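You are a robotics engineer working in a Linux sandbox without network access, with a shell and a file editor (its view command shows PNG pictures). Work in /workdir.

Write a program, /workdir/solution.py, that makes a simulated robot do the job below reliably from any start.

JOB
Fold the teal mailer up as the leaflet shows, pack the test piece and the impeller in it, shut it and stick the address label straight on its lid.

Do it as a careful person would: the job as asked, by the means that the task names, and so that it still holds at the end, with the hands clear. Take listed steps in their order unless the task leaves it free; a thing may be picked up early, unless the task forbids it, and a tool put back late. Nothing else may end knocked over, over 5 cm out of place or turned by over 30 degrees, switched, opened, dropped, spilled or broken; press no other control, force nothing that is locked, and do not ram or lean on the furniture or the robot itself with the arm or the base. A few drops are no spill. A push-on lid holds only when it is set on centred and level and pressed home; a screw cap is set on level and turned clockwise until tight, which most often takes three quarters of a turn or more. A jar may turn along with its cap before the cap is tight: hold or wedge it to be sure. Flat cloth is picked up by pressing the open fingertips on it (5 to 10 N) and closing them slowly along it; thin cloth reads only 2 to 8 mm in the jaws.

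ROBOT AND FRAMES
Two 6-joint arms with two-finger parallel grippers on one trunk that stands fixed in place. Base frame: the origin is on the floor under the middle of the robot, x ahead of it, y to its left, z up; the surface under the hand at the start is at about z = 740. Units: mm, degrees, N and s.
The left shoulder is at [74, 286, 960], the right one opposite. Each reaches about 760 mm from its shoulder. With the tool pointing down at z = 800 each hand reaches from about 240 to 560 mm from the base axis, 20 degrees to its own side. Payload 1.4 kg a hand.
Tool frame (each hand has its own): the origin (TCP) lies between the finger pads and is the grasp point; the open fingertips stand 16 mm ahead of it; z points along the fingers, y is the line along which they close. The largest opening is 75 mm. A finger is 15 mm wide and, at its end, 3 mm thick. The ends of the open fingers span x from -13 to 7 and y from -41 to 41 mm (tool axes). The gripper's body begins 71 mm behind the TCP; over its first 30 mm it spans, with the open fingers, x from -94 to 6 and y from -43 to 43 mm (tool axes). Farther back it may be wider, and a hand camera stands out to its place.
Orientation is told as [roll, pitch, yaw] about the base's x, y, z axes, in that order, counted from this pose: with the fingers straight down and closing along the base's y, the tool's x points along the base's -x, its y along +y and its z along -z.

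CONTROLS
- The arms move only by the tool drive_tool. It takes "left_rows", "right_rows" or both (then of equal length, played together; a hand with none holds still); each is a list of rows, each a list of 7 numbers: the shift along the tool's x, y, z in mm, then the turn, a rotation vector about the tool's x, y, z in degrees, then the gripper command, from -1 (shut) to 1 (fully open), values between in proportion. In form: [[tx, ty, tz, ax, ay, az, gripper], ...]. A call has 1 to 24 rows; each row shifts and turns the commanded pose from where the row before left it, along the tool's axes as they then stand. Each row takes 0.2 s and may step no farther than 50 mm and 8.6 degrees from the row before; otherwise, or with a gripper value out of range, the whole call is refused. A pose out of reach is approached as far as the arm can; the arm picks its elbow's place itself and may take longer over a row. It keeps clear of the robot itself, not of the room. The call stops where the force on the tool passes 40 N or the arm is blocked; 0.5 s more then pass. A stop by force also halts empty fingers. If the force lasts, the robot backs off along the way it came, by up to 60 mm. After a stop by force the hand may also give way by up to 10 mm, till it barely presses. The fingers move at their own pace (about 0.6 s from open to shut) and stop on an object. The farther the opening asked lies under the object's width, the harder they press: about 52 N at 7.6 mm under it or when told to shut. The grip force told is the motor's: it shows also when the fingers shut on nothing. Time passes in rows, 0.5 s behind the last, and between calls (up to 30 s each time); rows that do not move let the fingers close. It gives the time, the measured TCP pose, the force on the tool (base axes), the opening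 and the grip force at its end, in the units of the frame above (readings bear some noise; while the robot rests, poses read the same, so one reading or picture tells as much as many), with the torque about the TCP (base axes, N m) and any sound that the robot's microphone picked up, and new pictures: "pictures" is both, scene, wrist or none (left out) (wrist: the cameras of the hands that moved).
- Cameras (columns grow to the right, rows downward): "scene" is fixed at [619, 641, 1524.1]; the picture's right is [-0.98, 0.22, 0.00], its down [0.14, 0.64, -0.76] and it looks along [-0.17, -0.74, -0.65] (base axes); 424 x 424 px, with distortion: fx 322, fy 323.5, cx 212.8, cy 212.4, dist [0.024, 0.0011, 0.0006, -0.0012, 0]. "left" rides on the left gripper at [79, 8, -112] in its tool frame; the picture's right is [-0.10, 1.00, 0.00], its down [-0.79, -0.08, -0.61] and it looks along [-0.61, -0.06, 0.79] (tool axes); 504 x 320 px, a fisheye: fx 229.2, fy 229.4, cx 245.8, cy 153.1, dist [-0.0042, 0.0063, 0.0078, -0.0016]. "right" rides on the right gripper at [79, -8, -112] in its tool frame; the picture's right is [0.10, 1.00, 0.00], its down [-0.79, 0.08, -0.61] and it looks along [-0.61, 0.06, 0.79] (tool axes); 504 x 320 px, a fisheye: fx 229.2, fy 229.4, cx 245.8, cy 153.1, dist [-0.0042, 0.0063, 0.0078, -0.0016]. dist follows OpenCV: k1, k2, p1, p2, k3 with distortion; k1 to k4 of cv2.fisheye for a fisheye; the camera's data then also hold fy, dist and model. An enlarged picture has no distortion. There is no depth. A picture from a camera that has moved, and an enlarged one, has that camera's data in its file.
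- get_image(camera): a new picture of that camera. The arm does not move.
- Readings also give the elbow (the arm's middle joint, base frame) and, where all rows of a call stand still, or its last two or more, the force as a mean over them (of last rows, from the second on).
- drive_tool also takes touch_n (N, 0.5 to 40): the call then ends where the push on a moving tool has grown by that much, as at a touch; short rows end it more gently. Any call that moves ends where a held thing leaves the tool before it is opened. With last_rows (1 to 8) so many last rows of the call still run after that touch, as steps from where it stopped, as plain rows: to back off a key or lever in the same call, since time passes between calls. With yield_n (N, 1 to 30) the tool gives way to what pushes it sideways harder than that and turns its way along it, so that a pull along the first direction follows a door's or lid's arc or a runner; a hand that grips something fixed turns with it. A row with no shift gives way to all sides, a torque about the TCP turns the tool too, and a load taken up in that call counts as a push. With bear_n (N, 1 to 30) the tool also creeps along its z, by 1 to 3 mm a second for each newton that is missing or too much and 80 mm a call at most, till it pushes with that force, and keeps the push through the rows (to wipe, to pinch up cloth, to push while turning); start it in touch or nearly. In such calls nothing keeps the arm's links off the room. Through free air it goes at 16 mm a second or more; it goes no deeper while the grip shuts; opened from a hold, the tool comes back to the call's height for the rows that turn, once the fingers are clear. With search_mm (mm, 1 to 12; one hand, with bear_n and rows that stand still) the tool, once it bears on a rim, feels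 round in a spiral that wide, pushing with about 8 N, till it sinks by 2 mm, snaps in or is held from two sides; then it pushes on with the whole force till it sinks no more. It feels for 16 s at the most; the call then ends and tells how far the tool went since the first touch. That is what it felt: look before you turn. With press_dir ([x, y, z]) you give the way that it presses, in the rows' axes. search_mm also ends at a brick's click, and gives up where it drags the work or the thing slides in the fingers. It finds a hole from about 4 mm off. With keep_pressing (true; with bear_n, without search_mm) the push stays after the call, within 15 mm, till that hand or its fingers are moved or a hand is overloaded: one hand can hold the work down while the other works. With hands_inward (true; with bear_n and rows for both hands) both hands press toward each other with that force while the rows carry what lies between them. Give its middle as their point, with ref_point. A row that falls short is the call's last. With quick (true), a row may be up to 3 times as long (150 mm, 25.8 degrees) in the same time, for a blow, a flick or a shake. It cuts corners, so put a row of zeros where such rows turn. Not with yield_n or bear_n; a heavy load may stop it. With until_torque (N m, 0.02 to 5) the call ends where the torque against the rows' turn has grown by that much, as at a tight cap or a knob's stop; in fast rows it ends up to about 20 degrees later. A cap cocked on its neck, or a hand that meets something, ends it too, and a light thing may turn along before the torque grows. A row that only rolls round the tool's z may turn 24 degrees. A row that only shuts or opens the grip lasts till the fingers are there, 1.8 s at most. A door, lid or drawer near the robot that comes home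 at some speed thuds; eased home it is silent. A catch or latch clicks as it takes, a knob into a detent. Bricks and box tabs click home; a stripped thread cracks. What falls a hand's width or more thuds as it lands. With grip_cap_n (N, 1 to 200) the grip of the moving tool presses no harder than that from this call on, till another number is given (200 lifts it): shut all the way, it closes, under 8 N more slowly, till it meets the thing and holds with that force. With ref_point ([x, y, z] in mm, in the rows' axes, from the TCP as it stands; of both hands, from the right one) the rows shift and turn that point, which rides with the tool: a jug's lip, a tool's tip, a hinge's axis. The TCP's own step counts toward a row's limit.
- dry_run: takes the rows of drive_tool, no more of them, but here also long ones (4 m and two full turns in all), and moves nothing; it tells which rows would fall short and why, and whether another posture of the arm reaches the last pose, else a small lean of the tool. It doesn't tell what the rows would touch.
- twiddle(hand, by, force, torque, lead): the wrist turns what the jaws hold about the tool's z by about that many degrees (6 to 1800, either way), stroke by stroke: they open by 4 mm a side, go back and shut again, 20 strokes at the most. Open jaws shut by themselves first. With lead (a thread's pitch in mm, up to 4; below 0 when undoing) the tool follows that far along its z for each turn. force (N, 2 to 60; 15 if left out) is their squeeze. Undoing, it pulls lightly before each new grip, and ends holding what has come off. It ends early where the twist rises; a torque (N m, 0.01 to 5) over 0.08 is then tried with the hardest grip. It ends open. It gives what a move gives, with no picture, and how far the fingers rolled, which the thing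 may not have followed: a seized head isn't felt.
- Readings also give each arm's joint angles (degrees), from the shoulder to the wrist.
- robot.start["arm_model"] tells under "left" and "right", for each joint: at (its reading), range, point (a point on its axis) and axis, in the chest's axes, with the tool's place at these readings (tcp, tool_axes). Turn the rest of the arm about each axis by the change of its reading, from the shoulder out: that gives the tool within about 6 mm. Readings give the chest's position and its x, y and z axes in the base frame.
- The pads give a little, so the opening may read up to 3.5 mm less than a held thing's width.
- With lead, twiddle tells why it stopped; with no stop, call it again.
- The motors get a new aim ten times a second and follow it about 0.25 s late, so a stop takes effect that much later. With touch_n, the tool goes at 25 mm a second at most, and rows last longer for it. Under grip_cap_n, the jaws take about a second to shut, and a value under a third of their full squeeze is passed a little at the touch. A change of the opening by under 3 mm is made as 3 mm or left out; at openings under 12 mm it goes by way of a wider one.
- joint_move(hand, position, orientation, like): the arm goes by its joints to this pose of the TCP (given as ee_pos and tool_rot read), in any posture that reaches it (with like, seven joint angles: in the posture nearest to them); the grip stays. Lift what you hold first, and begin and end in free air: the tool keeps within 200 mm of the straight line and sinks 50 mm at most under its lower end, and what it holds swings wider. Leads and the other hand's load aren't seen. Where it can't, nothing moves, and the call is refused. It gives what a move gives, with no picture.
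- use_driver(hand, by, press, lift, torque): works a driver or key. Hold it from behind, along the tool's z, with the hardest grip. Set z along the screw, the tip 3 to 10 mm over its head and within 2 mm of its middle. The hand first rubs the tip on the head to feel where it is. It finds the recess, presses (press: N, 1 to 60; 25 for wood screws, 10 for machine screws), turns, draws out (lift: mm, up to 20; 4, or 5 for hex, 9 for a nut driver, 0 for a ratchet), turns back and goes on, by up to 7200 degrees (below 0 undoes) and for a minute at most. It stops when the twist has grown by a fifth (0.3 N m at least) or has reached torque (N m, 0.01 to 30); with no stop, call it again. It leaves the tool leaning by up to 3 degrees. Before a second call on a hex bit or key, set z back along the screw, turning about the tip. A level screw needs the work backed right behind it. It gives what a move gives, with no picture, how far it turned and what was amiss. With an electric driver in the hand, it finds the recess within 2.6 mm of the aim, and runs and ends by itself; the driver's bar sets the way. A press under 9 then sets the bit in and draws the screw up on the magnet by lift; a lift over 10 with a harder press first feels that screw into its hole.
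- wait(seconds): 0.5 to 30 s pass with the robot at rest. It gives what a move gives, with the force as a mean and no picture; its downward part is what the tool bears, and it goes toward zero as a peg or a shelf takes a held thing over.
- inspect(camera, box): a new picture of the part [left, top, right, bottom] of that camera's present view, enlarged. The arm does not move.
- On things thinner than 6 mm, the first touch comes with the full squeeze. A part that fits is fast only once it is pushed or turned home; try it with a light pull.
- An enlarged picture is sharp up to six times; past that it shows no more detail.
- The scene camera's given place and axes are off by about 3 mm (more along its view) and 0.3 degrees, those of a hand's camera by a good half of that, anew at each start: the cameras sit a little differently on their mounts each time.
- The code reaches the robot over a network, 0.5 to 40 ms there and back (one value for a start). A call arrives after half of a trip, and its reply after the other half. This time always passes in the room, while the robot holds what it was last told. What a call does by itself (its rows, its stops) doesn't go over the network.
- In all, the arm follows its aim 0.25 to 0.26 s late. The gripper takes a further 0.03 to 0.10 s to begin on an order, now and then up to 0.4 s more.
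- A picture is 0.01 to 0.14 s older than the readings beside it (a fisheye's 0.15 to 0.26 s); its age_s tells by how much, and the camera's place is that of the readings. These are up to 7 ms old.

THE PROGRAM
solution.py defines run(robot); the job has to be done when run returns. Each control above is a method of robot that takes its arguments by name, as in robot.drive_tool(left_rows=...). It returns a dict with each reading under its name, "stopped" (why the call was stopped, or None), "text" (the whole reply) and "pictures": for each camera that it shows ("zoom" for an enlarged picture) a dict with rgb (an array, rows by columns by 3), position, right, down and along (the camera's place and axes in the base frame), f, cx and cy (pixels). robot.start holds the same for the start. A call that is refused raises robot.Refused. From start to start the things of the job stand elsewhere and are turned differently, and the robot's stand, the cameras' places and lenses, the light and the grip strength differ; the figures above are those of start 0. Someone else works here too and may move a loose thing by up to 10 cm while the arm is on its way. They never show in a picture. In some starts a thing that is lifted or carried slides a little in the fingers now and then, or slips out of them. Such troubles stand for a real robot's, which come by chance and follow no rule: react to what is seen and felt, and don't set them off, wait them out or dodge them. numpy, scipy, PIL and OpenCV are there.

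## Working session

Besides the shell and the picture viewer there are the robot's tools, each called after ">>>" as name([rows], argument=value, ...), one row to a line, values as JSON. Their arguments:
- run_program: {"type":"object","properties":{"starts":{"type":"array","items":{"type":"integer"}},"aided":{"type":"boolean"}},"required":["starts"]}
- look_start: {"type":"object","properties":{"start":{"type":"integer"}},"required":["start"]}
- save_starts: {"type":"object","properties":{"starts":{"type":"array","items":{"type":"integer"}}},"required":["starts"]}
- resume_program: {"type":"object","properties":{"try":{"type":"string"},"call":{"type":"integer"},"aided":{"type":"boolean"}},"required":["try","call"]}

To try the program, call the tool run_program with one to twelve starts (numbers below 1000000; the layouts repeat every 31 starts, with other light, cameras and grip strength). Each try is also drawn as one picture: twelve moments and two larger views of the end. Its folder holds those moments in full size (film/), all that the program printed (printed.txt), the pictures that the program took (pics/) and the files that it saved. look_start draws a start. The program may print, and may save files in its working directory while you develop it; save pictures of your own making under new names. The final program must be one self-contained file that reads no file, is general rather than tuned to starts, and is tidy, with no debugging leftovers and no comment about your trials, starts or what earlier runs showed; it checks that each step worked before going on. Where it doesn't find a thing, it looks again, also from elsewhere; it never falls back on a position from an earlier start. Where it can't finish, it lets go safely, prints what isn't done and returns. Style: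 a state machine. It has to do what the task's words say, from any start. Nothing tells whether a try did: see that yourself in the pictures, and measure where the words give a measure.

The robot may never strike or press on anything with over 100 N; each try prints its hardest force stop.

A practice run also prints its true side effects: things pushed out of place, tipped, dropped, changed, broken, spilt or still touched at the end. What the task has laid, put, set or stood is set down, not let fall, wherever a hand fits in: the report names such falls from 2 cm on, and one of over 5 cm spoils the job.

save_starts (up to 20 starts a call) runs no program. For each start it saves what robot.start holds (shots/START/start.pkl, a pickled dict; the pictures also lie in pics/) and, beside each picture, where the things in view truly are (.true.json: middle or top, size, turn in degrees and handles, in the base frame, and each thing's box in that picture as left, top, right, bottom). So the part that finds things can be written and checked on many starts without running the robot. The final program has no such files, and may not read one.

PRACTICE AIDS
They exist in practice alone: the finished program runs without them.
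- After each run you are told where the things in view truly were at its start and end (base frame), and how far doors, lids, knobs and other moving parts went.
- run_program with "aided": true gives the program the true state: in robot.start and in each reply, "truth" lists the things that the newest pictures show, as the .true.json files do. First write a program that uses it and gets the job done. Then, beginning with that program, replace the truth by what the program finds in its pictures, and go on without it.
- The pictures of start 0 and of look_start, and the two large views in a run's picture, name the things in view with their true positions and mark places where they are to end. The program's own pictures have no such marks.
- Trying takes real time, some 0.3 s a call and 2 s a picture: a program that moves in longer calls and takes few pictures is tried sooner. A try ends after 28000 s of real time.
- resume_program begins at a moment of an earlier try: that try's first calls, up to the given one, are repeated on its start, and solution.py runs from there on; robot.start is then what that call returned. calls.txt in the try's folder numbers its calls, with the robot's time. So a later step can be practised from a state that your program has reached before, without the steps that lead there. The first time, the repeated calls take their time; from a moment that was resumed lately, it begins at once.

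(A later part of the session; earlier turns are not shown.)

```bash
cd /workdir && wc -l fin/*.py && cat fin/j_sides.py
```

```text
   219 fin/a_geo.py
   115 fin/b_card.py
   177 fin/c_vis.py
    87 fin/c_x_find.py
   342 fin/d_mot.py
    84 fin/e_cal.py
   352 fin/h_job.py
   131 fin/i_crease.py
   319 fin/j_sides.py
   158 fin/k_lid.py
   150 fin/l_label.py
    69 fin/y_run.py
  2203 total
# ------------------------------------------------- the job: ears and sides

# For each ear: its end of the floor, and rows of its angle with the tool's heading, pitch and roll there.
EARS = {'back ear': (1, [(10, 76, 27, 92), (60, 54, 28, 105), (90, 38, 33, 135), (105, 38, 38, 165),
                         (120, 44, 44, 195), (135, 52, 49, 222), (165, 48, 50, 238)]),
        'front ear': (-1, [(-15, 72, 30, 95), (15, 64, 31, 95), (75, 62, 33, 105), (105, 66, 37, 158),
                           (135, 86, 38, 167), (154, 98, 39, 168)])}
WINGS = {side: 'wing' + sign for side, sign in SIGN.items()}


def wall_grip(m, angle, down=0, torque=0):
    """The right hand holding the front wall at that angle, leaning away from the left side."""
    (c, s), (cl, sl) = cs(angle), cs(32)
    up = np.array([0, -c, s])
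    return Way(m.point(*[38, -56.5, 1.5] + 28 * up), m.axes @ frame(-sl * EX - cl * up, cl * EX - sl * up),
               force=-down * EZ, torque=-torque * m.axes[:, 0])


def astride(m, side, pitch, lean):
    """Tool axes that point inward at pitch and lean toward the lid, with the jaws across that side's crease."""
    (c, s), (cl, sl) = cs(pitch), cs(lean)
    inward = np.array([-side * c, 0, -s])
    return m.axes @ frame(cl * inward + sl * EY, sl * inward - cl * EY)


def tilted(m, side, tilt, up=0):
    """The mailer standing on its crease at that side, with the other side lifted."""
    return m.but(roll=side * tilt, z=TABLE + 93.3 * cs(tilt)[1] + up)


def side_grip(m, side, down=0, outward=0):
    """A hand holding the ear tips or the finished wall at that side."""
    return Way(m.point(side * 90, -3, 14), astride(m, side, 90, 25), force=m.axes @ [-side * outward, 0, -down])


def side_wall(side, *angles):
    return {panel + SIGN[side]: angle for panel, angle in zip(('outer', 'top', 'inner'), angles)}


def side_rests(side):
    """The shapes in which a side that is not locked comes to rest."""
    return [side_wall(side, *angles) for angles in ((0, 0, 0), (22, 0, 0), (50, 5, 4), (50, 55, 62), (90, 80, 100))]


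def rests(panel, *angles):
    return [{panel: angle} for angle in angles]


def ear_rests(side):
    return [rests(ear + SIGN[side], -30, 0, 45, 90) for ear in EARS]


class Folding(Creasing):
    """Turns the ears in and rolls the side walls over them; locked holds the sides that have clicked home."""

    locked = ()

    def rethink(self):
        """With both hands free, find out how the mailer lies and how far its panels have sprung back."""
        for hand in SIDE:
            self.aside(hand)
        target = self.mailer.point(0, 30, 40)
        views = [self.view('scene', target, 380)]
        views += [self.look(hand, target, -45 * SIDE[hand], 55, 380) for hand in SIDE]
        loose = [rests('back', 0, 25, 50, 70, 88), rests('front', 0, 15, 30, 50, 70, 90)] * (not self.locked)
        for side in set(HAND) - set(self.locked):
            loose += [side_rests(side), *ear_rests(side)]
        if not loose:
            self.suppose(**{wing: min(self.mailer[wing], 100) for wing in WINGS.values()})
            loose = [[dict(lid=lid, flap=flap) for lid in (0, 20, 35, 54, 70, 90) for flap in (0, 16, 55, 100)],
                     *(rests(wing, 0, 50, 100) for wing in WINGS.values())]
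        self.views, cost = views, overlap(self.mailer, views)
        for turns in ((0, 30, 60, 90, -30), (0,), (0,)):
            self.mailer = min((fit(self.mailer.but(yaw=self.mailer['yaw'] + turn), views, dict(x=40, y=40, yaw=15))[0]
                               for turn in turns), key=cost)
            self.reconsider(*loose)
        self.mailer, _, seen = fit(self.mailer, views, dict(PLACE, **{name: 8 for group in loose for name in group[0]}))
        if seen < 0.3:
            raise Snag('the mailer is not as it should be')

    def survey(self, side, **sigma):
        """Measure the mailer with the camera of the free hand at that side."""
        m = self.mailer
        self.face(HAND[side], m.point(20 * side, 10, 50), m['yaw'] + 90 + 50 * side, 45, 300)
        self.measure(dict(PLACE, **sigma), HAND[side], 'scene')

    def slide_out(self):
        """Slide the mailer away from the trunk, with the fingertips on its floor."""
        m, goal = self.mailer, self.mailer.but(x=self.mailer['x'] + 75)
        options = [(hand, *(Way(place.point(x, -10, 3), pointing(heading, pitch, 180), 0) for place in (m, goal)))
                   for hand, x, heading, pitch in itertools.product(SIDE, (-40, 0, 40), range(0, 360, 15), (89, 80))]
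        rooms = [min(min(self.clearance(hand, start.free(up * EZ, 0), [OTHER[hand]]), self.arms[hand].ease(end.free(up * EZ)))
                     for up in (25, 70)) for hand, start, end in options]
        hand, start, end = options[np.argmax(rooms)]
        if max(rooms) > 5:
            self.aside(OTHER[hand])
            self.travel(hand, start.free(70 * EZ, 0))
            push = 3.5 * unit(end.tip - start.tip) - 5 * EZ
            self.go({hand: [start.free(6 * EZ), start, start.but(force=-5 * EZ), start.but(force=push),
                            end.but(force=push), end.but(force=-5 * EZ), end, end.free(70 * EZ)]}, step=12)
            self.mailer = goal

    def take(self):
        """The right hand stands the front wall up and moves the mailer to its place."""
        if self.locked:
            return 'hand_over',
        self.aside('left')
        self.survey(1, front=8, back=6, lid=3, flap=3)
        m, goal = self.mailer, self.folding_place()
        way = wall_grip(m, m['front'])
        if m['front'] < 25 or self.clearance('right', way, ('mailer', 'table')) < 0:
            if min(self.clearance('left', front_grip(m, angle, depth=depth), ('mailer', 'table'))
                   for angle, depth in ((max(m['front'], 27), 115), (35, 22))) > 0:
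                return 'take_front',
            self.slide_out()
            raise Snag('the front wall is out of reach')
        self.travel('right', way.back(85, 36))
        self.go({'right': [way.back(40), way, *way.jaws(0)]})
        self.holds_card('right', 'front wall')
        self.go({'right': [*(wall_grip(m, angle, 12, 0.0065 * (angle - m['front']))
                             for angle in np.linspace(m['front'], 84, 5)[1:]),
                           wall_grip(goal, 84, 3, 0.2), wall_grip(goal, 84, 12, 0.2)]})
        self.suppose(x=goal['x'], y=goal['y'], yaw=goal['yaw'], front=84)

    def fold_ear(self, side, ear):
        """Push an ear round with the shut fingers, so far that it springs back to square."""
        m, hand, name, (end, rows) = self.mailer, HAND[side], ear + SIGN[side], EARS[ear]
        angles, *aims = zip(*rows)

        def at(angle, load=1.0, radius=43):
            R, t = m.but(**{name: angle}).frames()[name]
            aim = m.aimed(side, *(np.interp(angle, angles, values) for values in aims))
            return Way(R @ [side * (90 + radius), end * 76.5, -3.5] + t, aim,
                       force=load * crease_moment(angle, 58) * 850 / radius * R[:, 2])

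        behind = at(min(m[name], 0) - 22 - 7 * end, radius=52)
        self.travel(hand, behind.back(42, 0))
        self.go({hand: [behind, *map(at, np.linspace(0, angles[-1], 12))]}, step=14, turn=7)
        self.wait(2)
        self.go({hand: [at(angles[-1] - 6).free(), at(angles[-1]).back(105)]})
        self.suppose(**{name: 90})

    def fold_ears(self, side):
        for _ in range(3):
            sigma = {ear + SIGN[side]: 10 for ear in EARS if self.mailer[ear + SIGN[side]] < 65}
            self.survey(side, front=5, back=5, lid=3, flap=3, **sigma)
            self.reconsider(side_rests(side), *ear_rests(side))
            ears = [ear for ear in EARS if self.mailer[ear + SIGN[side]] < 65]
            if not ears or self.mailer['outer' + SIGN[side]] > 35:
                return
            for ear in ears:
                self.fold_ear(side, ear)
        raise Snag(f'the {HAND[side]} ears do not stay in')

    def pull_upright(self):
        """The left hand pulls the back wall upright by its ear."""
        m = self.mailer

        def at(angle, pull=0):
            turn = rot(EX, angle - 90)
            arm = turn @ [-89, -38.5, 34.5]
            return Way(m.point(*arm + [0, 56.5, 1.5]), m.axes @ turn @ m.axes.T @ astride(m, -1, 90, 41),
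                       force=pull * m.axes @ unit(np.cross(EX, arm)))

        way = at(m['back'])
        self.travel('left', way.back(65, 34))
        self.go({'left': [way.back(20), way, *way.jaws(0)], 'right': [wall_grip(m, 90, 10, 0.23)]})
        self.holds_card('left', 'back ear')
        self.go({'left': [*(at(angle, 3) for angle in np.linspace(m['back'], 93, 5)[1:]), at(93, 5)]}, step=7)
        self.go({'left': [at(90), *at(90).jaws(26, 2), at(90).back(60)]})
        self.suppose(front=90)

    def clasp(self):
        """The left hand takes the tips of both left ears, which holds the front and the back wall up."""
        self.survey(-1, front=4, back=6, lid=3, flap=3)
        self.pull_upright()
        self.survey(-1, front=4, back=6, lid=3, flap=3)
        m = self.mailer
        way = side_grip(m, -1)
        first = way.free(m.axes @ [0, -0.73, -0.79] * (m['back'] - 91), 30)
        self.travel('left', first.back(90, 30))
        self.go({'left': [first.back(25), first]})
        self.go({'left': first.jaws(0, 6)}, grip_cap_n=7)
        self.holds_card('left', 'pair of ears')
        self.go({'left': [way.but(force=m.axes @ [0, -0.3, -0.95] * pull) for pull in (3, 6)]}, step=4)
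        self.go({'left': [*self.arms['left'].way.jaws(0), side_grip(m, -1, 5)]}, grip_cap_n=200)
        way = wall_grip(m, 90)
        self.go({'right': [way, *way.jaws(30, 2), way.back(70)]})
        self.suppose(back=90)

    def raise_side(self, side):
        """The holding hand tilts the mailer, so that a finger gets under the side and can stand it up."""
        m, hand, holder = self.mailer, HAND[side], HAND[-side]

        def at(angle, radius, pitch, tilt=0, under=3):
            (c, s), push = cs(angle), crease_moment(angle - tilt, 117) * 1000 / radius
            crease = tilted(m, -side, tilt).point(side * 93.3, 0, 1.5)
            return Way(crease + m.axes @ [side * (radius * c + under * s), 0, radius * s - under * c],
                       astride(m, side, pitch, 30), force=m.axes @ [-side * push * s, 0, push * c])

        def held(tilt, up):
            return side_grip(tilted(m, -side, tilt, up), -side)

        if m['outer' + SIGN[side]] < 35:
            self.travel(hand, at(24, 175, 30, 24, 10).free(gap=0))
            opening = self.arms[holder].opening
            self.go({holder: [side_grip(m, -side, 2), held(8, 2), held(24, 3)]})
            self.views = [self.view('scene', m.point(0, 30, 40))]
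            if abs(self.arms[holder].opening - opening) > 1.5 or not self.rather(tilted(m, -side, 20).state):
                raise Snag('the mailer has slipped')
            self.go({hand: [at(24, 150, 28, 24, 24), at(24, 98, 26, 24, 18)]}, step=25)
            path = [at(32, 95, 26, 22), at(42, 90, 26, 13), at(52, 86, 28, 4)]
            holding = [held(22, 3), held(13, 2), held(4, 1)]
        else:
            self.travel(hand, at(22, 170, 26).free(gap=0))
            path, holding = [at(28, 95, 26).free()], [side_grip(m, -side, 8)]
        self.go({hand: [*path, at(62, 85, 26), at(74, 85, 22), at(88, 88, 22)],
                 holder: [*holding, *(side_grip(m, -side, 8, pull) for pull in (0, 1, 2))]}, step=12)
        self.suppose(**side_wall(side, 88, 5, 4))

    def roll(self, side, again):
        """One finger keeps the outer wall up while the other turns the inner wall over and down."""
        m, hand, holder = self.mailer, HAND[side], HAND[-side]

        def at(pitch, gap, z, push, down, x=96, y=0, lean=30, upper=False):
            return Way(m.point(side * x, y, z), astride(m, side, pitch, lean), gap, m.axes @ [-side * push, 0, -down],
                       finger(astride(m, side, 22, 30), EZ if upper else -EZ, gap))

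        def held(outward):
            return side_grip(m, -side, 8, outward)

        if again:
            self.travel(hand, at(24, 48, 45, 0, 0, x=190))
            self.go({hand: [at(24, 48, 30, 0, 0, x=145), at(22, 48, 36, 2, 0, x=124), at(22, 48, 44, 3, 0, x=108)]}, step=12)
        else:
            self.go({hand: [at(22, gap, 90, 2, 0, x=97, upper=True) for gap in (12, 24, 36, 48, 48)]})
        self.go({hand: [at(22, 48, 47, 4, 0), at(35, 48, 46, 4.5, 1), at(60, 48, 44, 4, 2, y=-4),
                        at(90, 48, 40, 2, 3, y=-12, lean=26), at(90, 42, 36, 1, 4, y=-12, lean=24),
                        *(at(90, gap, z, 0, 5, y=-z / 3, lean=22) for gap, z in ((37, 30), (33, 21), (29, 14), (20, 14)))],
                 holder: [held(pull) for pull in (4, 4, 4, 2, 0)]}, turn=7)
        self.tuck(side)
        self.suppose(**side_wall(side, 90, 80, 100))

    def tuck(self, side):
        """A hard pinch scrapes the tabs over the floor to their slots; a lighter one slides down and takes them in."""
        m, hand, arm = self.mailer, HAND[side], self.arms[HAND[side]]
        for height, grip in ((24, 12), (28, 15), (28, 12)):
            way = Way(m.point(side * 90, 2 - 0.4 * height, height), astride(m, side, 90, 22))
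            along = way.R[:, 2]
            self.go({hand: [way, *way.jaws(11, 2), *way.jaws(0, 4)]}, grip_cap_n=200)
            self.go({hand: way.jaws(0)}, grip_cap_n=grip)
            with contextlib.suppress(Snag):
                for depth, push in ((2, 12), (5, 19), (8, 25), (13, 25), (18, 25)):
                    if 'click' not in self.heard and arm.tip()[2] > TABLE + 6 and arm.push() @ along < 28:
                        self.go({hand: [way.but(depth * along, force=push * along)] * 2}, step=4)
            here = Way(arm.tip(), way.R)
            self.go({hand: [here, *here.jaws(16)]})
            if 'click' in self.heard:
                break
        self.go({hand: [*way.jaws(30, 2), way.back(80)]}, grip_cap_n=200)

    def seat(self, side):
        """Press on the wall's top till its tabs click into the floor."""
        m, hand = self.mailer, HAND[side]
        way = max((Way(m.point(side * 88, 0, 66), m.aimed(side, *aim)) for aim in ((20, 75, 90), (40, 75, 270))),
                  key=self.arms[hand].ease)
        self.travel(hand, way.free(40 * EZ, 0))
        self.go({hand: [way.free(5 * EZ)]})
        with contextlib.suppress(Snag):
            for push in (8, 14, 20, 26):
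                if 'click' not in self.heard and self.arms[hand].tip()[2] > way.tip[2] - 8:
                    self.go({hand: [way.but(force=push * unit(way.R[:, 2] - 0.5 * EZ))]})
        self.go({hand: [way, way.free(45 * EZ)]})

    def close_side(self, side):
        if side in self.locked:
            return
        self.heard, outer = '', 'outer' + SIGN[side]
        self.survey(side, front=3, back=4, lid=3, flap=3)
        self.reconsider(side_rests(side), *[rests('front', 55), rests('back', 65)] * (not self.locked))
        if min(self.mailer['front'], self.mailer['back']) < 70:
            raise Snag('the front or the back wall has sprung back')
        again = self.mailer['top' + SIGN[side]] > 35
        if not again:
            self.raise_side(side)
            self.measure(dict(x=4, y=4, yaw=2, back=3, **{outer: 4}), HAND[side], 'scene')
            if self.rather(side_wall(side, 10, 0, 0), side_wall(side, 15, 60, 10)):
                raise Snag('the side has not come up')
        try:
            for attempt in range(2):
                self.roll(side, again or attempt > 0)
                if 'click' not in self.heard:
                    self.survey(side, back=3, lid=3)
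                    if not self.rather(side_wall(side, 50, 55, 62)):
                        self.seat(side)
                if 'click' in self.heard:
                    return
                self.suppose(**side_wall(side, 50, 55, 62))
        finally:
            if 'click' in self.heard:
                self.locked += side,
                self.suppose(**side_wall(side, 90, 90, 90))
        raise Snag(f'the {HAND[side]} wall does not click home')

    def hand_over(self):
        """The right hand takes the finished wall, and the left one lets go."""
        way = side_grip(self.mailer, 1)
        self.travel('right', way.back(90, 30))
        self.go({'right': [way.back(25), way, *way.jaws(0, 2), side_grip(self.mailer, 1, 6)]})
        if not 4 < self.arms['right'].opening < 16:
            raise Snag('the right wall is not in the jaws')
        if self.holds('left'):
            self.release('left')

    def release(self, hand):
        way = self.arms[hand].way.free()
        self.go({hand: [way, *way.jaws(30, 2), way.back(85)]})
```

```bash
cd /workdir && cat fin/k_lid.py fin/l_label.py
```

```text
# ------------------------------------------ the job: packing and shutting

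LID_TOP = 66


def contents(view, m):
    """The parts that are seen in the open mailer, each with its place along the mailer's x."""
    xs, ys = np.arange(-84, 85, 3.0), np.arange(-54, 55, 3.0)
    pixels = view.pixels(np.array([[m.point(x, y, 16) for y in ys] for x in xs]))
    red, blue = (view.sample(view.rgb[..., c], pixels) + 5 for c in (0, 2))
    other, warm = view.sample(view.evidence('teal'), pixels) < -0.5, red > 1.3 * blue
    found = {}
    for name, mark in zip(PARTS, (other & ~warm, other & warm)):
        share = cv2.filter2D(mark.astype('f4'), -1, ring(0, 27, 3), borderType=cv2.BORDER_CONSTANT)
        if share.max() > 0.4:
            found[name] = xs[np.argmax(share.max(1))]
    return found


def lid_edge(m, side, x, inward=0, gap=None, force=NOUGHT, outer=0):
    """A hand with its jaws across that side of the lid; outer is the distance to the fingertip that is meant."""
    (R, t), (c, s) = m.frames()['lid'], cs(np.interp(x, (62, 95), (20 - 12 * side, 33)))
    axes = frame([-side * c, -s, 0], [side * s, -c, 0])
    return Way(R @ [side * x, 176, 1.5 + inward] + t, R @ axes, gap, R @ force,
               (1, np.sign(axes[2, 1]) * outer, 16))


def over_corner(m, lid, lean=15):
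    """Tool axes for the left hand astride the corner between lid and flap."""
    return m.aimed(-1, 0, 123 - lid, -90) @ rot(EY, -lean)


def corner_grip(m, lid, gap=None, force=NOUGHT):
    R, t = m.but(lid=lid).frames()['lid']
    return Way(R @ [0, 229, 1.5] + t + 31 * over_corner(m, lid, 0)[:, 2], over_corner(m, lid), gap, m.axes @ force)


class Packing(Folding):
    """Puts the parts in, turns the wings and the flap in, and shuts the lid."""

    def bring_near(self):
        """The right hand moves the folded mailer to where it is packed."""
        goal = self.packing_place()
        self.aside('left')
        self.go({'right': [side_grip(self.mailer, 1, 1), side_grip(goal, 1, 1)]}, step=15)
        self.suppose(x=goal['x'], y=goal['y'], yaw=goal['yaw'])
        self.release('right')

    def look_in(self):
        m = self.mailer
        self.face('left', m.point(0, 0, 30), m['yaw'] + 80, 72, 300)
        self.measure(dict(PLACE, lid=4, flap=4), 'left', 'scene')
        return contents(self.views[0], self.mailer)

    def pack(self, name):
        self.aside('right')
        inside = self.look_in()
        if name not in inside:
            self.put_in(name, inside)
            if name not in self.look_in():
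                raise Snag(f'the {name} is not in the mailer')
        self.packed.add(name)

    def put_in(self, name, inside):
        if not self.grips(name, [62], [180]):
            self.park()
        self.pick(name, self.grips(name, [62], [180])[0])
        m, x = self.mailer, 28
        for other in inside.values():
            x = np.clip(other - np.copysign(61, other), -45, 45)
        way = Way(m.point(x, -6, 8), m.aimed(-1, 0, 62, 180))
        above = [way.free(m.axes @ shift) for shift in ((0, -34, 92), (0, -6, 62))]
        self.put(name, above, way, 60, above[::-1])

    def fold_wing(self, side):
        """While the other hand holds the lid, one finger turns the wing in; then the jaws press it flat."""
        m, hand, holder = self.mailer, HAND[side], HAND[-side]
        hold = self.arms[holder].way.free()

        def at(angle, gap=58, radius=42):
            (c, s), push = cs(angle), crease_moment(angle, 101) * 850 / radius * (m[WINGS[side]] < 70)
            return lid_edge(m, side, 82.2 + radius * c + 4 * s, radius * s - 4 * c, gap,
                            (-side * push * s, 0, push * max(c, 0)), gap / 2 + 1.5)

        start = lid_edge(m, side, 157, -20, 58, outer=30.5)
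        if self.arms[hand].opening < 10 and norm(self.arms[hand].tip() - lid_edge(m, side, 60).tip) < 20:
            self.go({hand: [*self.arms[hand].way.jaws(24, 2), lid_edge(m, side, 95), lid_edge(m, side, 155),
                            lid_edge(m, side, 155, -20, outer=13.5), start]})
        else:
            self.travel(hand, start)
        path = [at(angle) for angle in (-22, 0, 22, 45, 68, 90, 105)]
        self.go({hand: path, holder: [hold.but(force=-way.force) for way in path]}, step=14)
        self.go({hand: [at(120, 48), at(135, 40), lid_edge(m, side, 57, 10, 28), lid_edge(m, side, 59, 5, 16),
                        *lid_edge(m, side, 60, 1.5).jaws(0, 4)], holder: [hold]}, step=14)
        if not 3.5 < self.arms[hand].opening < 12:
            raise Snag(f'the {hand} wing is not in the jaws')
        self.suppose(**{WINGS[side]: 175})

    def fold_wings(self):
        """The hands take turns at holding the lid; a wing that has been bent before goes in without that."""
        self.survey(-1, lid=4, flap=4, **dict.fromkeys(WINGS.values(), 5))
        m = self.mailer
        if m['lid'] > 80:
            return 'turn',
        if m['wing-'] < 70:
            self.travel('right', lid_edge(m, 1, 160, gap=44))
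            self.go({'right': [lid_edge(m, 1, 95), lid_edge(m, 1, 60), *lid_edge(m, 1, 60).jaws(0)]})
            self.holds_card('right', 'lid')
        self.fold_wing(-1)
        self.fold_wing(1)
        self.go({'left': [*self.arms['left'].way.jaws(24, 2), lid_edge(m, -1, 90, 2), lid_edge(m, -1, 140, 15)]})
        self.suppose(**{'wing-': 100})

    def fold_flap(self):
        """With the lid half down, one finger turns the flap in and the jaws take the corner."""
        m, right = self.mailer, self.arms['right']
        self.go({'right': [lid_edge(m.but(lid=lid), 1, 60, 1.5) for lid in np.linspace(m['lid'], 42, 4)[1:]]})
        self.suppose(lid=42)
        self.survey(-1, lid=4, flap=4)
        m, hold = self.mailer, right.way

        def at(angle):
            (R, t), axes = m.but(flap=angle).frames()['flap'], over_corner(m, m['lid'])
            push = 0, np.interp(angle, (30, 60), (0.8, 0)), np.interp(angle, (0, 15, 95), (0, 3.6, 5))
            return Way(R @ [0, 273, -2] + t, axes, 68, R @ push, finger(axes, -m.axes[:, 1], 71))

        path = [at(angle) for angle in np.linspace(m['flap'], 95, 8)]
        self.travel('left', path[0].free(45 * EZ, 68))
        self.go({'left': [path[0].free(10 * EZ)]})
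        self.go({'left': path, 'right': [hold.but(force=-way.force * [1, 1, 0]) for way in path]}, step=12)
        if norm(self.arms['left'].tip() - path[-1].tip) > 18:
            raise Snag('the flap does not turn in')
        self.go({'left': [corner_grip(m, m['lid'], 54, (0, 2, -2))], 'right': [right.way.but(force=0.3 * right.way.force)]})
        self.go({'left': corner_grip(m, m['lid'], force=-EZ).jaws(30, 6)}, grip_cap_n=15)
        if not 33 < self.arms['left'].opening < 50:
            raise Snag('the corner of the lid is not in the jaws')
        self.go({'right': [hold, *hold.jaws(22, 2), lid_edge(m, 1, 95, 2), lid_edge(m, 1, 135, 5)]})
        self.suppose(flap=100, **{'wing+': 100})

    def shut(self):
        """Lead the flap in behind the front wall, and press the lid down."""
        m = self.mailer

        def at(lid, gap, push=3):
            (R, t), axes = m.but(lid=lid).frames()['lid'], over_corner(m, 64)
            return Way(R @ [0, 192, 0] + t, axes, gap, push * R[:, 2], finger(axes, m.axes[:, 1], gap))

        self.go({'left': [corner_grip(m, lid, force=-2 * EZ) for lid in (50, 57, 64)]})
        self.go({'left': [at(65, 44), at(66, 52), at(68, 60), at(70, 66)]}, grip_cap_n=200)
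        self.go({'left': [at(78, 66, 4), at(86, 66, 5), at(90, 66, 6), at(90, 66, 10)]})
        down = self.arms['left'].tip()[2] < TABLE + LID_TOP + 3
        self.go({'left': [at(90, 66, 0), at(90, 66, 0).free(60 * EZ)]})
        self.suppose(lid=90, flap=90, **dict.fromkeys(WINGS.values(), 90))
        self.survey(-1)
        if not down or self.rather(dict(lid=54, flap=16), dict(lid=70, flap=100)):
            raise Snag('the lid has not gone home')


# ------------------------------------------------------ the job: the label

LABEL_SPOT = (25, 2)        # the middle of the label on the lid, as the leaflet shows it


class LabelGrip:
    """A grip on the label's barcode end, x off its middle line and turned by slant; bend is how far that end is bent up."""

    def __init__(self, x, slant, flip, bend):
        along = rot(EZ, slant) @ EY
        self.x, self.bend, self.axes = x, bend, frame(along, np.cross(flip * EZ, along))
        self.drawback = abs(x) / 5 + abs(slant) / 15 + abs(bend - 53) / 4

    def peeling(self, label):
        """Way points that hook a finger under the overhang, that shut the jaws on it, and that peel the label off."""
        R, (c, s) = label.axes @ rot(EX, -self.bend) @ self.axes, cs(self.bend)
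        wide = min(29 / c, 75)

        def at(y, z, gap, spread=1):
            return Way(label.point(spread * self.x, y, z), R, gap, at=finger(R, -EZ, gap))

        return ([at(-52, 60, wide, 2.6), at(-53, 0, wide, 2.6), at(-42, -13, wide)],
                [at(-35, -11, wide), at(-32, -4, wide), at(-29, 3, wide),
                 *(at(-19.5 - 9 * c, 9 * s, gap) for gap in [*np.linspace(wide, 13, 7), 0, 0, 0])],
                [at(-19, 18, 0), at(-12, 32, 0), at(0, 55, 0), at(3, 75, 0), at(3, 95, 0)])

    def laying(self, place, y, z, gap=None):
        """The right hand with the label, far end down, over the place where it is to lie."""
        return Way(place.point(self.x, y, z), place.axes @ rot(EX, -32) @ self.axes, gap)

    def load(self):
        return np.array([[*[1, 0, 16] + np.array([x - self.x, y, 0]) @ self.axes, 12] for x in (-20, 20) for y in (10, 35, 62)])


class Job(Packing):
    """Turns the shut mailer to the right hand and puts the label on."""

    grip = aim = None

    def label_place(self):
        return Label(**dict(zip('xyz', self.mailer.point(*LABEL_SPOT, LID_TOP))), yaw=self.mailer['yaw'])

    def turn(self):
        """Take the mailer between the fingertips of both hands and slide it round."""
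        goal = Mailer(x=460, y=self.packing_place()['y'], yaw=-50)

        def at(side, share, out=0, up=0, squeeze=0):
            m = self.mailer.but(**{key: (1 - share) * self.mailer[key] + share * goal[key] for key in PLACE})
            return Way(m.point(side * (97 + out), 0, 42 + up), m.aimed(side, 55 - 0.8 * side * (90 + m['yaw']), 50, 180),
                       0, m.axes @ EX * -side * squeeze)

        for _ in range(4):
            if norm(self.mailer.origin - goal.origin) < 30 and abs(self.mailer['yaw'] - goal['yaw']) < 14:
                return
            for side in (-1, 1):
                self.travel(HAND[side], at(side, 0, 30, 70))
            self.go({hand: [at(side, 0, 15), at(side, 0), *(at(side, share, squeeze=6) for share in np.linspace(0, 1, 5)),
                            at(side, 1), at(side, 1, 15), at(side, 1, 30, 70)] for side, hand in HAND.items()}, step=14)
            self.suppose(**{key: goal[key] for key in PLACE})
            self.survey(-1)
        raise Snag('the mailer cannot be turned')

    def peel(self):
        """Take the label by its overhang, in the grip that best suits both the feeder and the lid."""
        arm, place = self.arms['right'], self.label_place()
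        self.aside('left')
        self.find_feeder(self.things['label'].origin)
        label = self.things['label']

        def merit(grip):
            hook, _, lift = grip.peeling(label)
            room = min(min(arm.ease(way) + 10, self.clearance('right', way, ('feeder', 'label', 'mailer')))
                       for way in (*hook, *lift[::4], grip.laying(place, -13, 65), grip.laying(place, -60, 14)))
            return min(room, 22, *map(arm.leeway, hook * int(room > 0))) - grip.drawback

        choices = itertools.product((0, -20, 20), range(-45, 46, 15), (1, -1), (45, 55, 63, 70))
        self.grip = max(itertools.starmap(LabelGrip, choices), key=merit)
        if merit(self.grip) < -12:
            raise Snag('the label is out of reach')
        hook, close, lift = self.grip.peeling(label)
        self.travel('right', hook[0])
        self.go({'right': hook[1:]}, step=12)
        self.go({'right': close}, step=4)
        self.go({'right': lift}, step=8)
        arm.load = self.grip.load()

    def aim_label(self):
        """Hold the label over the lid, and work out where to lay it, allowing for how it sits in the jaws."""
        aim = place = self.label_place()
        self.travel('right', self.grip.laying(aim, -13, 100))
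        self.face('left', place.point(0, 10, 20), place['yaw'] - 10, 65, 240)
        for _ in range(3):
            self.go({'right': [self.grip.laying(aim, -13, 62)]})
            self.measure(dict(x=4, y=4, yaw=2), 'left', 'scene')
            place = self.label_place()
            middle = self.arms['right'].tip() + aim.axes @ rot(EX, -37) @ [-self.grip.x, 27.5, 0]
            label = place.but(pitch=-37, **dict(zip('xyz', middle)))
            label, _, seen = fit(label, self.views, dict(x=5, y=5, z=4, yaw=6, pitch=4))
            if seen < 0.4:
                label, _, seen = fit(label, self.views, dict(x=15, y=15, z=12, yaw=20, pitch=15, roll=10))
            if seen < 0.35:
                raise Snag('the label is not in the jaws')
            turn = wrap(place['yaw'] - label['yaw'])
            shift = (place.point(0, 45, 0) - label.point(0, 45, 0)) * [1, 1, 0]
            x, y, _ = aim.point(0, 45, 0) + shift - rot(EZ, aim['yaw'] + turn) @ EY * 45
            aim = aim.but(x=x, y=y, yaw=aim['yaw'] + turn)
            if abs(turn) < 1.5 and norm(shift) < 3:
                break
        self.aim = aim

    def dab(self, x, y, pitch=70):
        """Way points that press on the label at that point of it."""
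        way = Way(self.label_place().point(x, y, -2), self.mailer.aimed(-1, 95, pitch, 180), 0)
        down = [way.free(up * EZ) for up in (18, 17, 8, 3)]
        down += [way.but(force=push * unit(way.R[:, 2] - 2 * EZ)) for push in (0, 2, 4, 6, 8)]
        return down + down[::-2]

    def stick(self):
        """Lay the label down, far end first, and let go of it while the left hand presses on that end."""
        press, at = self.dab(0, 30, 48), functools.partial(self.grip.laying, self.aim)
        self.travel('left', press[0].free(40 * EZ))
        self.arms['right'].load = np.zeros((0, 4))
        self.go({'right': [at(-13, 50), at(-14, 44), at(-20, 32), at(-26, 20), at(-28.5, 10), at(-29, 6)]}, step=4)
        self.go({'left': press[:10]}, step=15)
        self.go({'right': [*at(-29, 12).jaws(12, 2), at(-39, 12), at(-54, 14)]}, step=4)
        self.go({'right': [at(-75, 40)]})
        self.go({'left': [*press[10:], press[-1].free(25 * EZ)]})

    def smooth(self):
        """Press the label on all over, and see that it lies straight."""
        self.aside('right')
        dabs = [self.dab(x, y) for y in (38, 19, 0, -19, -38) for x in (17, -17)]
        self.travel('left', dabs[0][0].free(25 * EZ))
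        for dab in dabs:
            with contextlib.suppress(Snag):
                self.go({'left': dab})
        self.go({'left': [dabs[-1][-1].free(25 * EZ)]})
        self.face('left', self.label_place().origin, self.mailer['yaw'], 80, 260)
        self.measure(PLACE, 'left', 'scene')
        place = self.label_place()
        label, _, seen = fit(place.but(z=place['z'] - 1), self.views, dict(x=8, y=8, yaw=5))
        if seen < 0.5 or abs(wrap(label['yaw'] - place['yaw'])) > 5 or norm(label.origin - place.origin) > 15:
            raise Snag('the label does not lie straight on the lid')

    def finish(self):
        for hand in SIDE:
            with contextlib.suppress(Snag):
                self.aside(hand)
```

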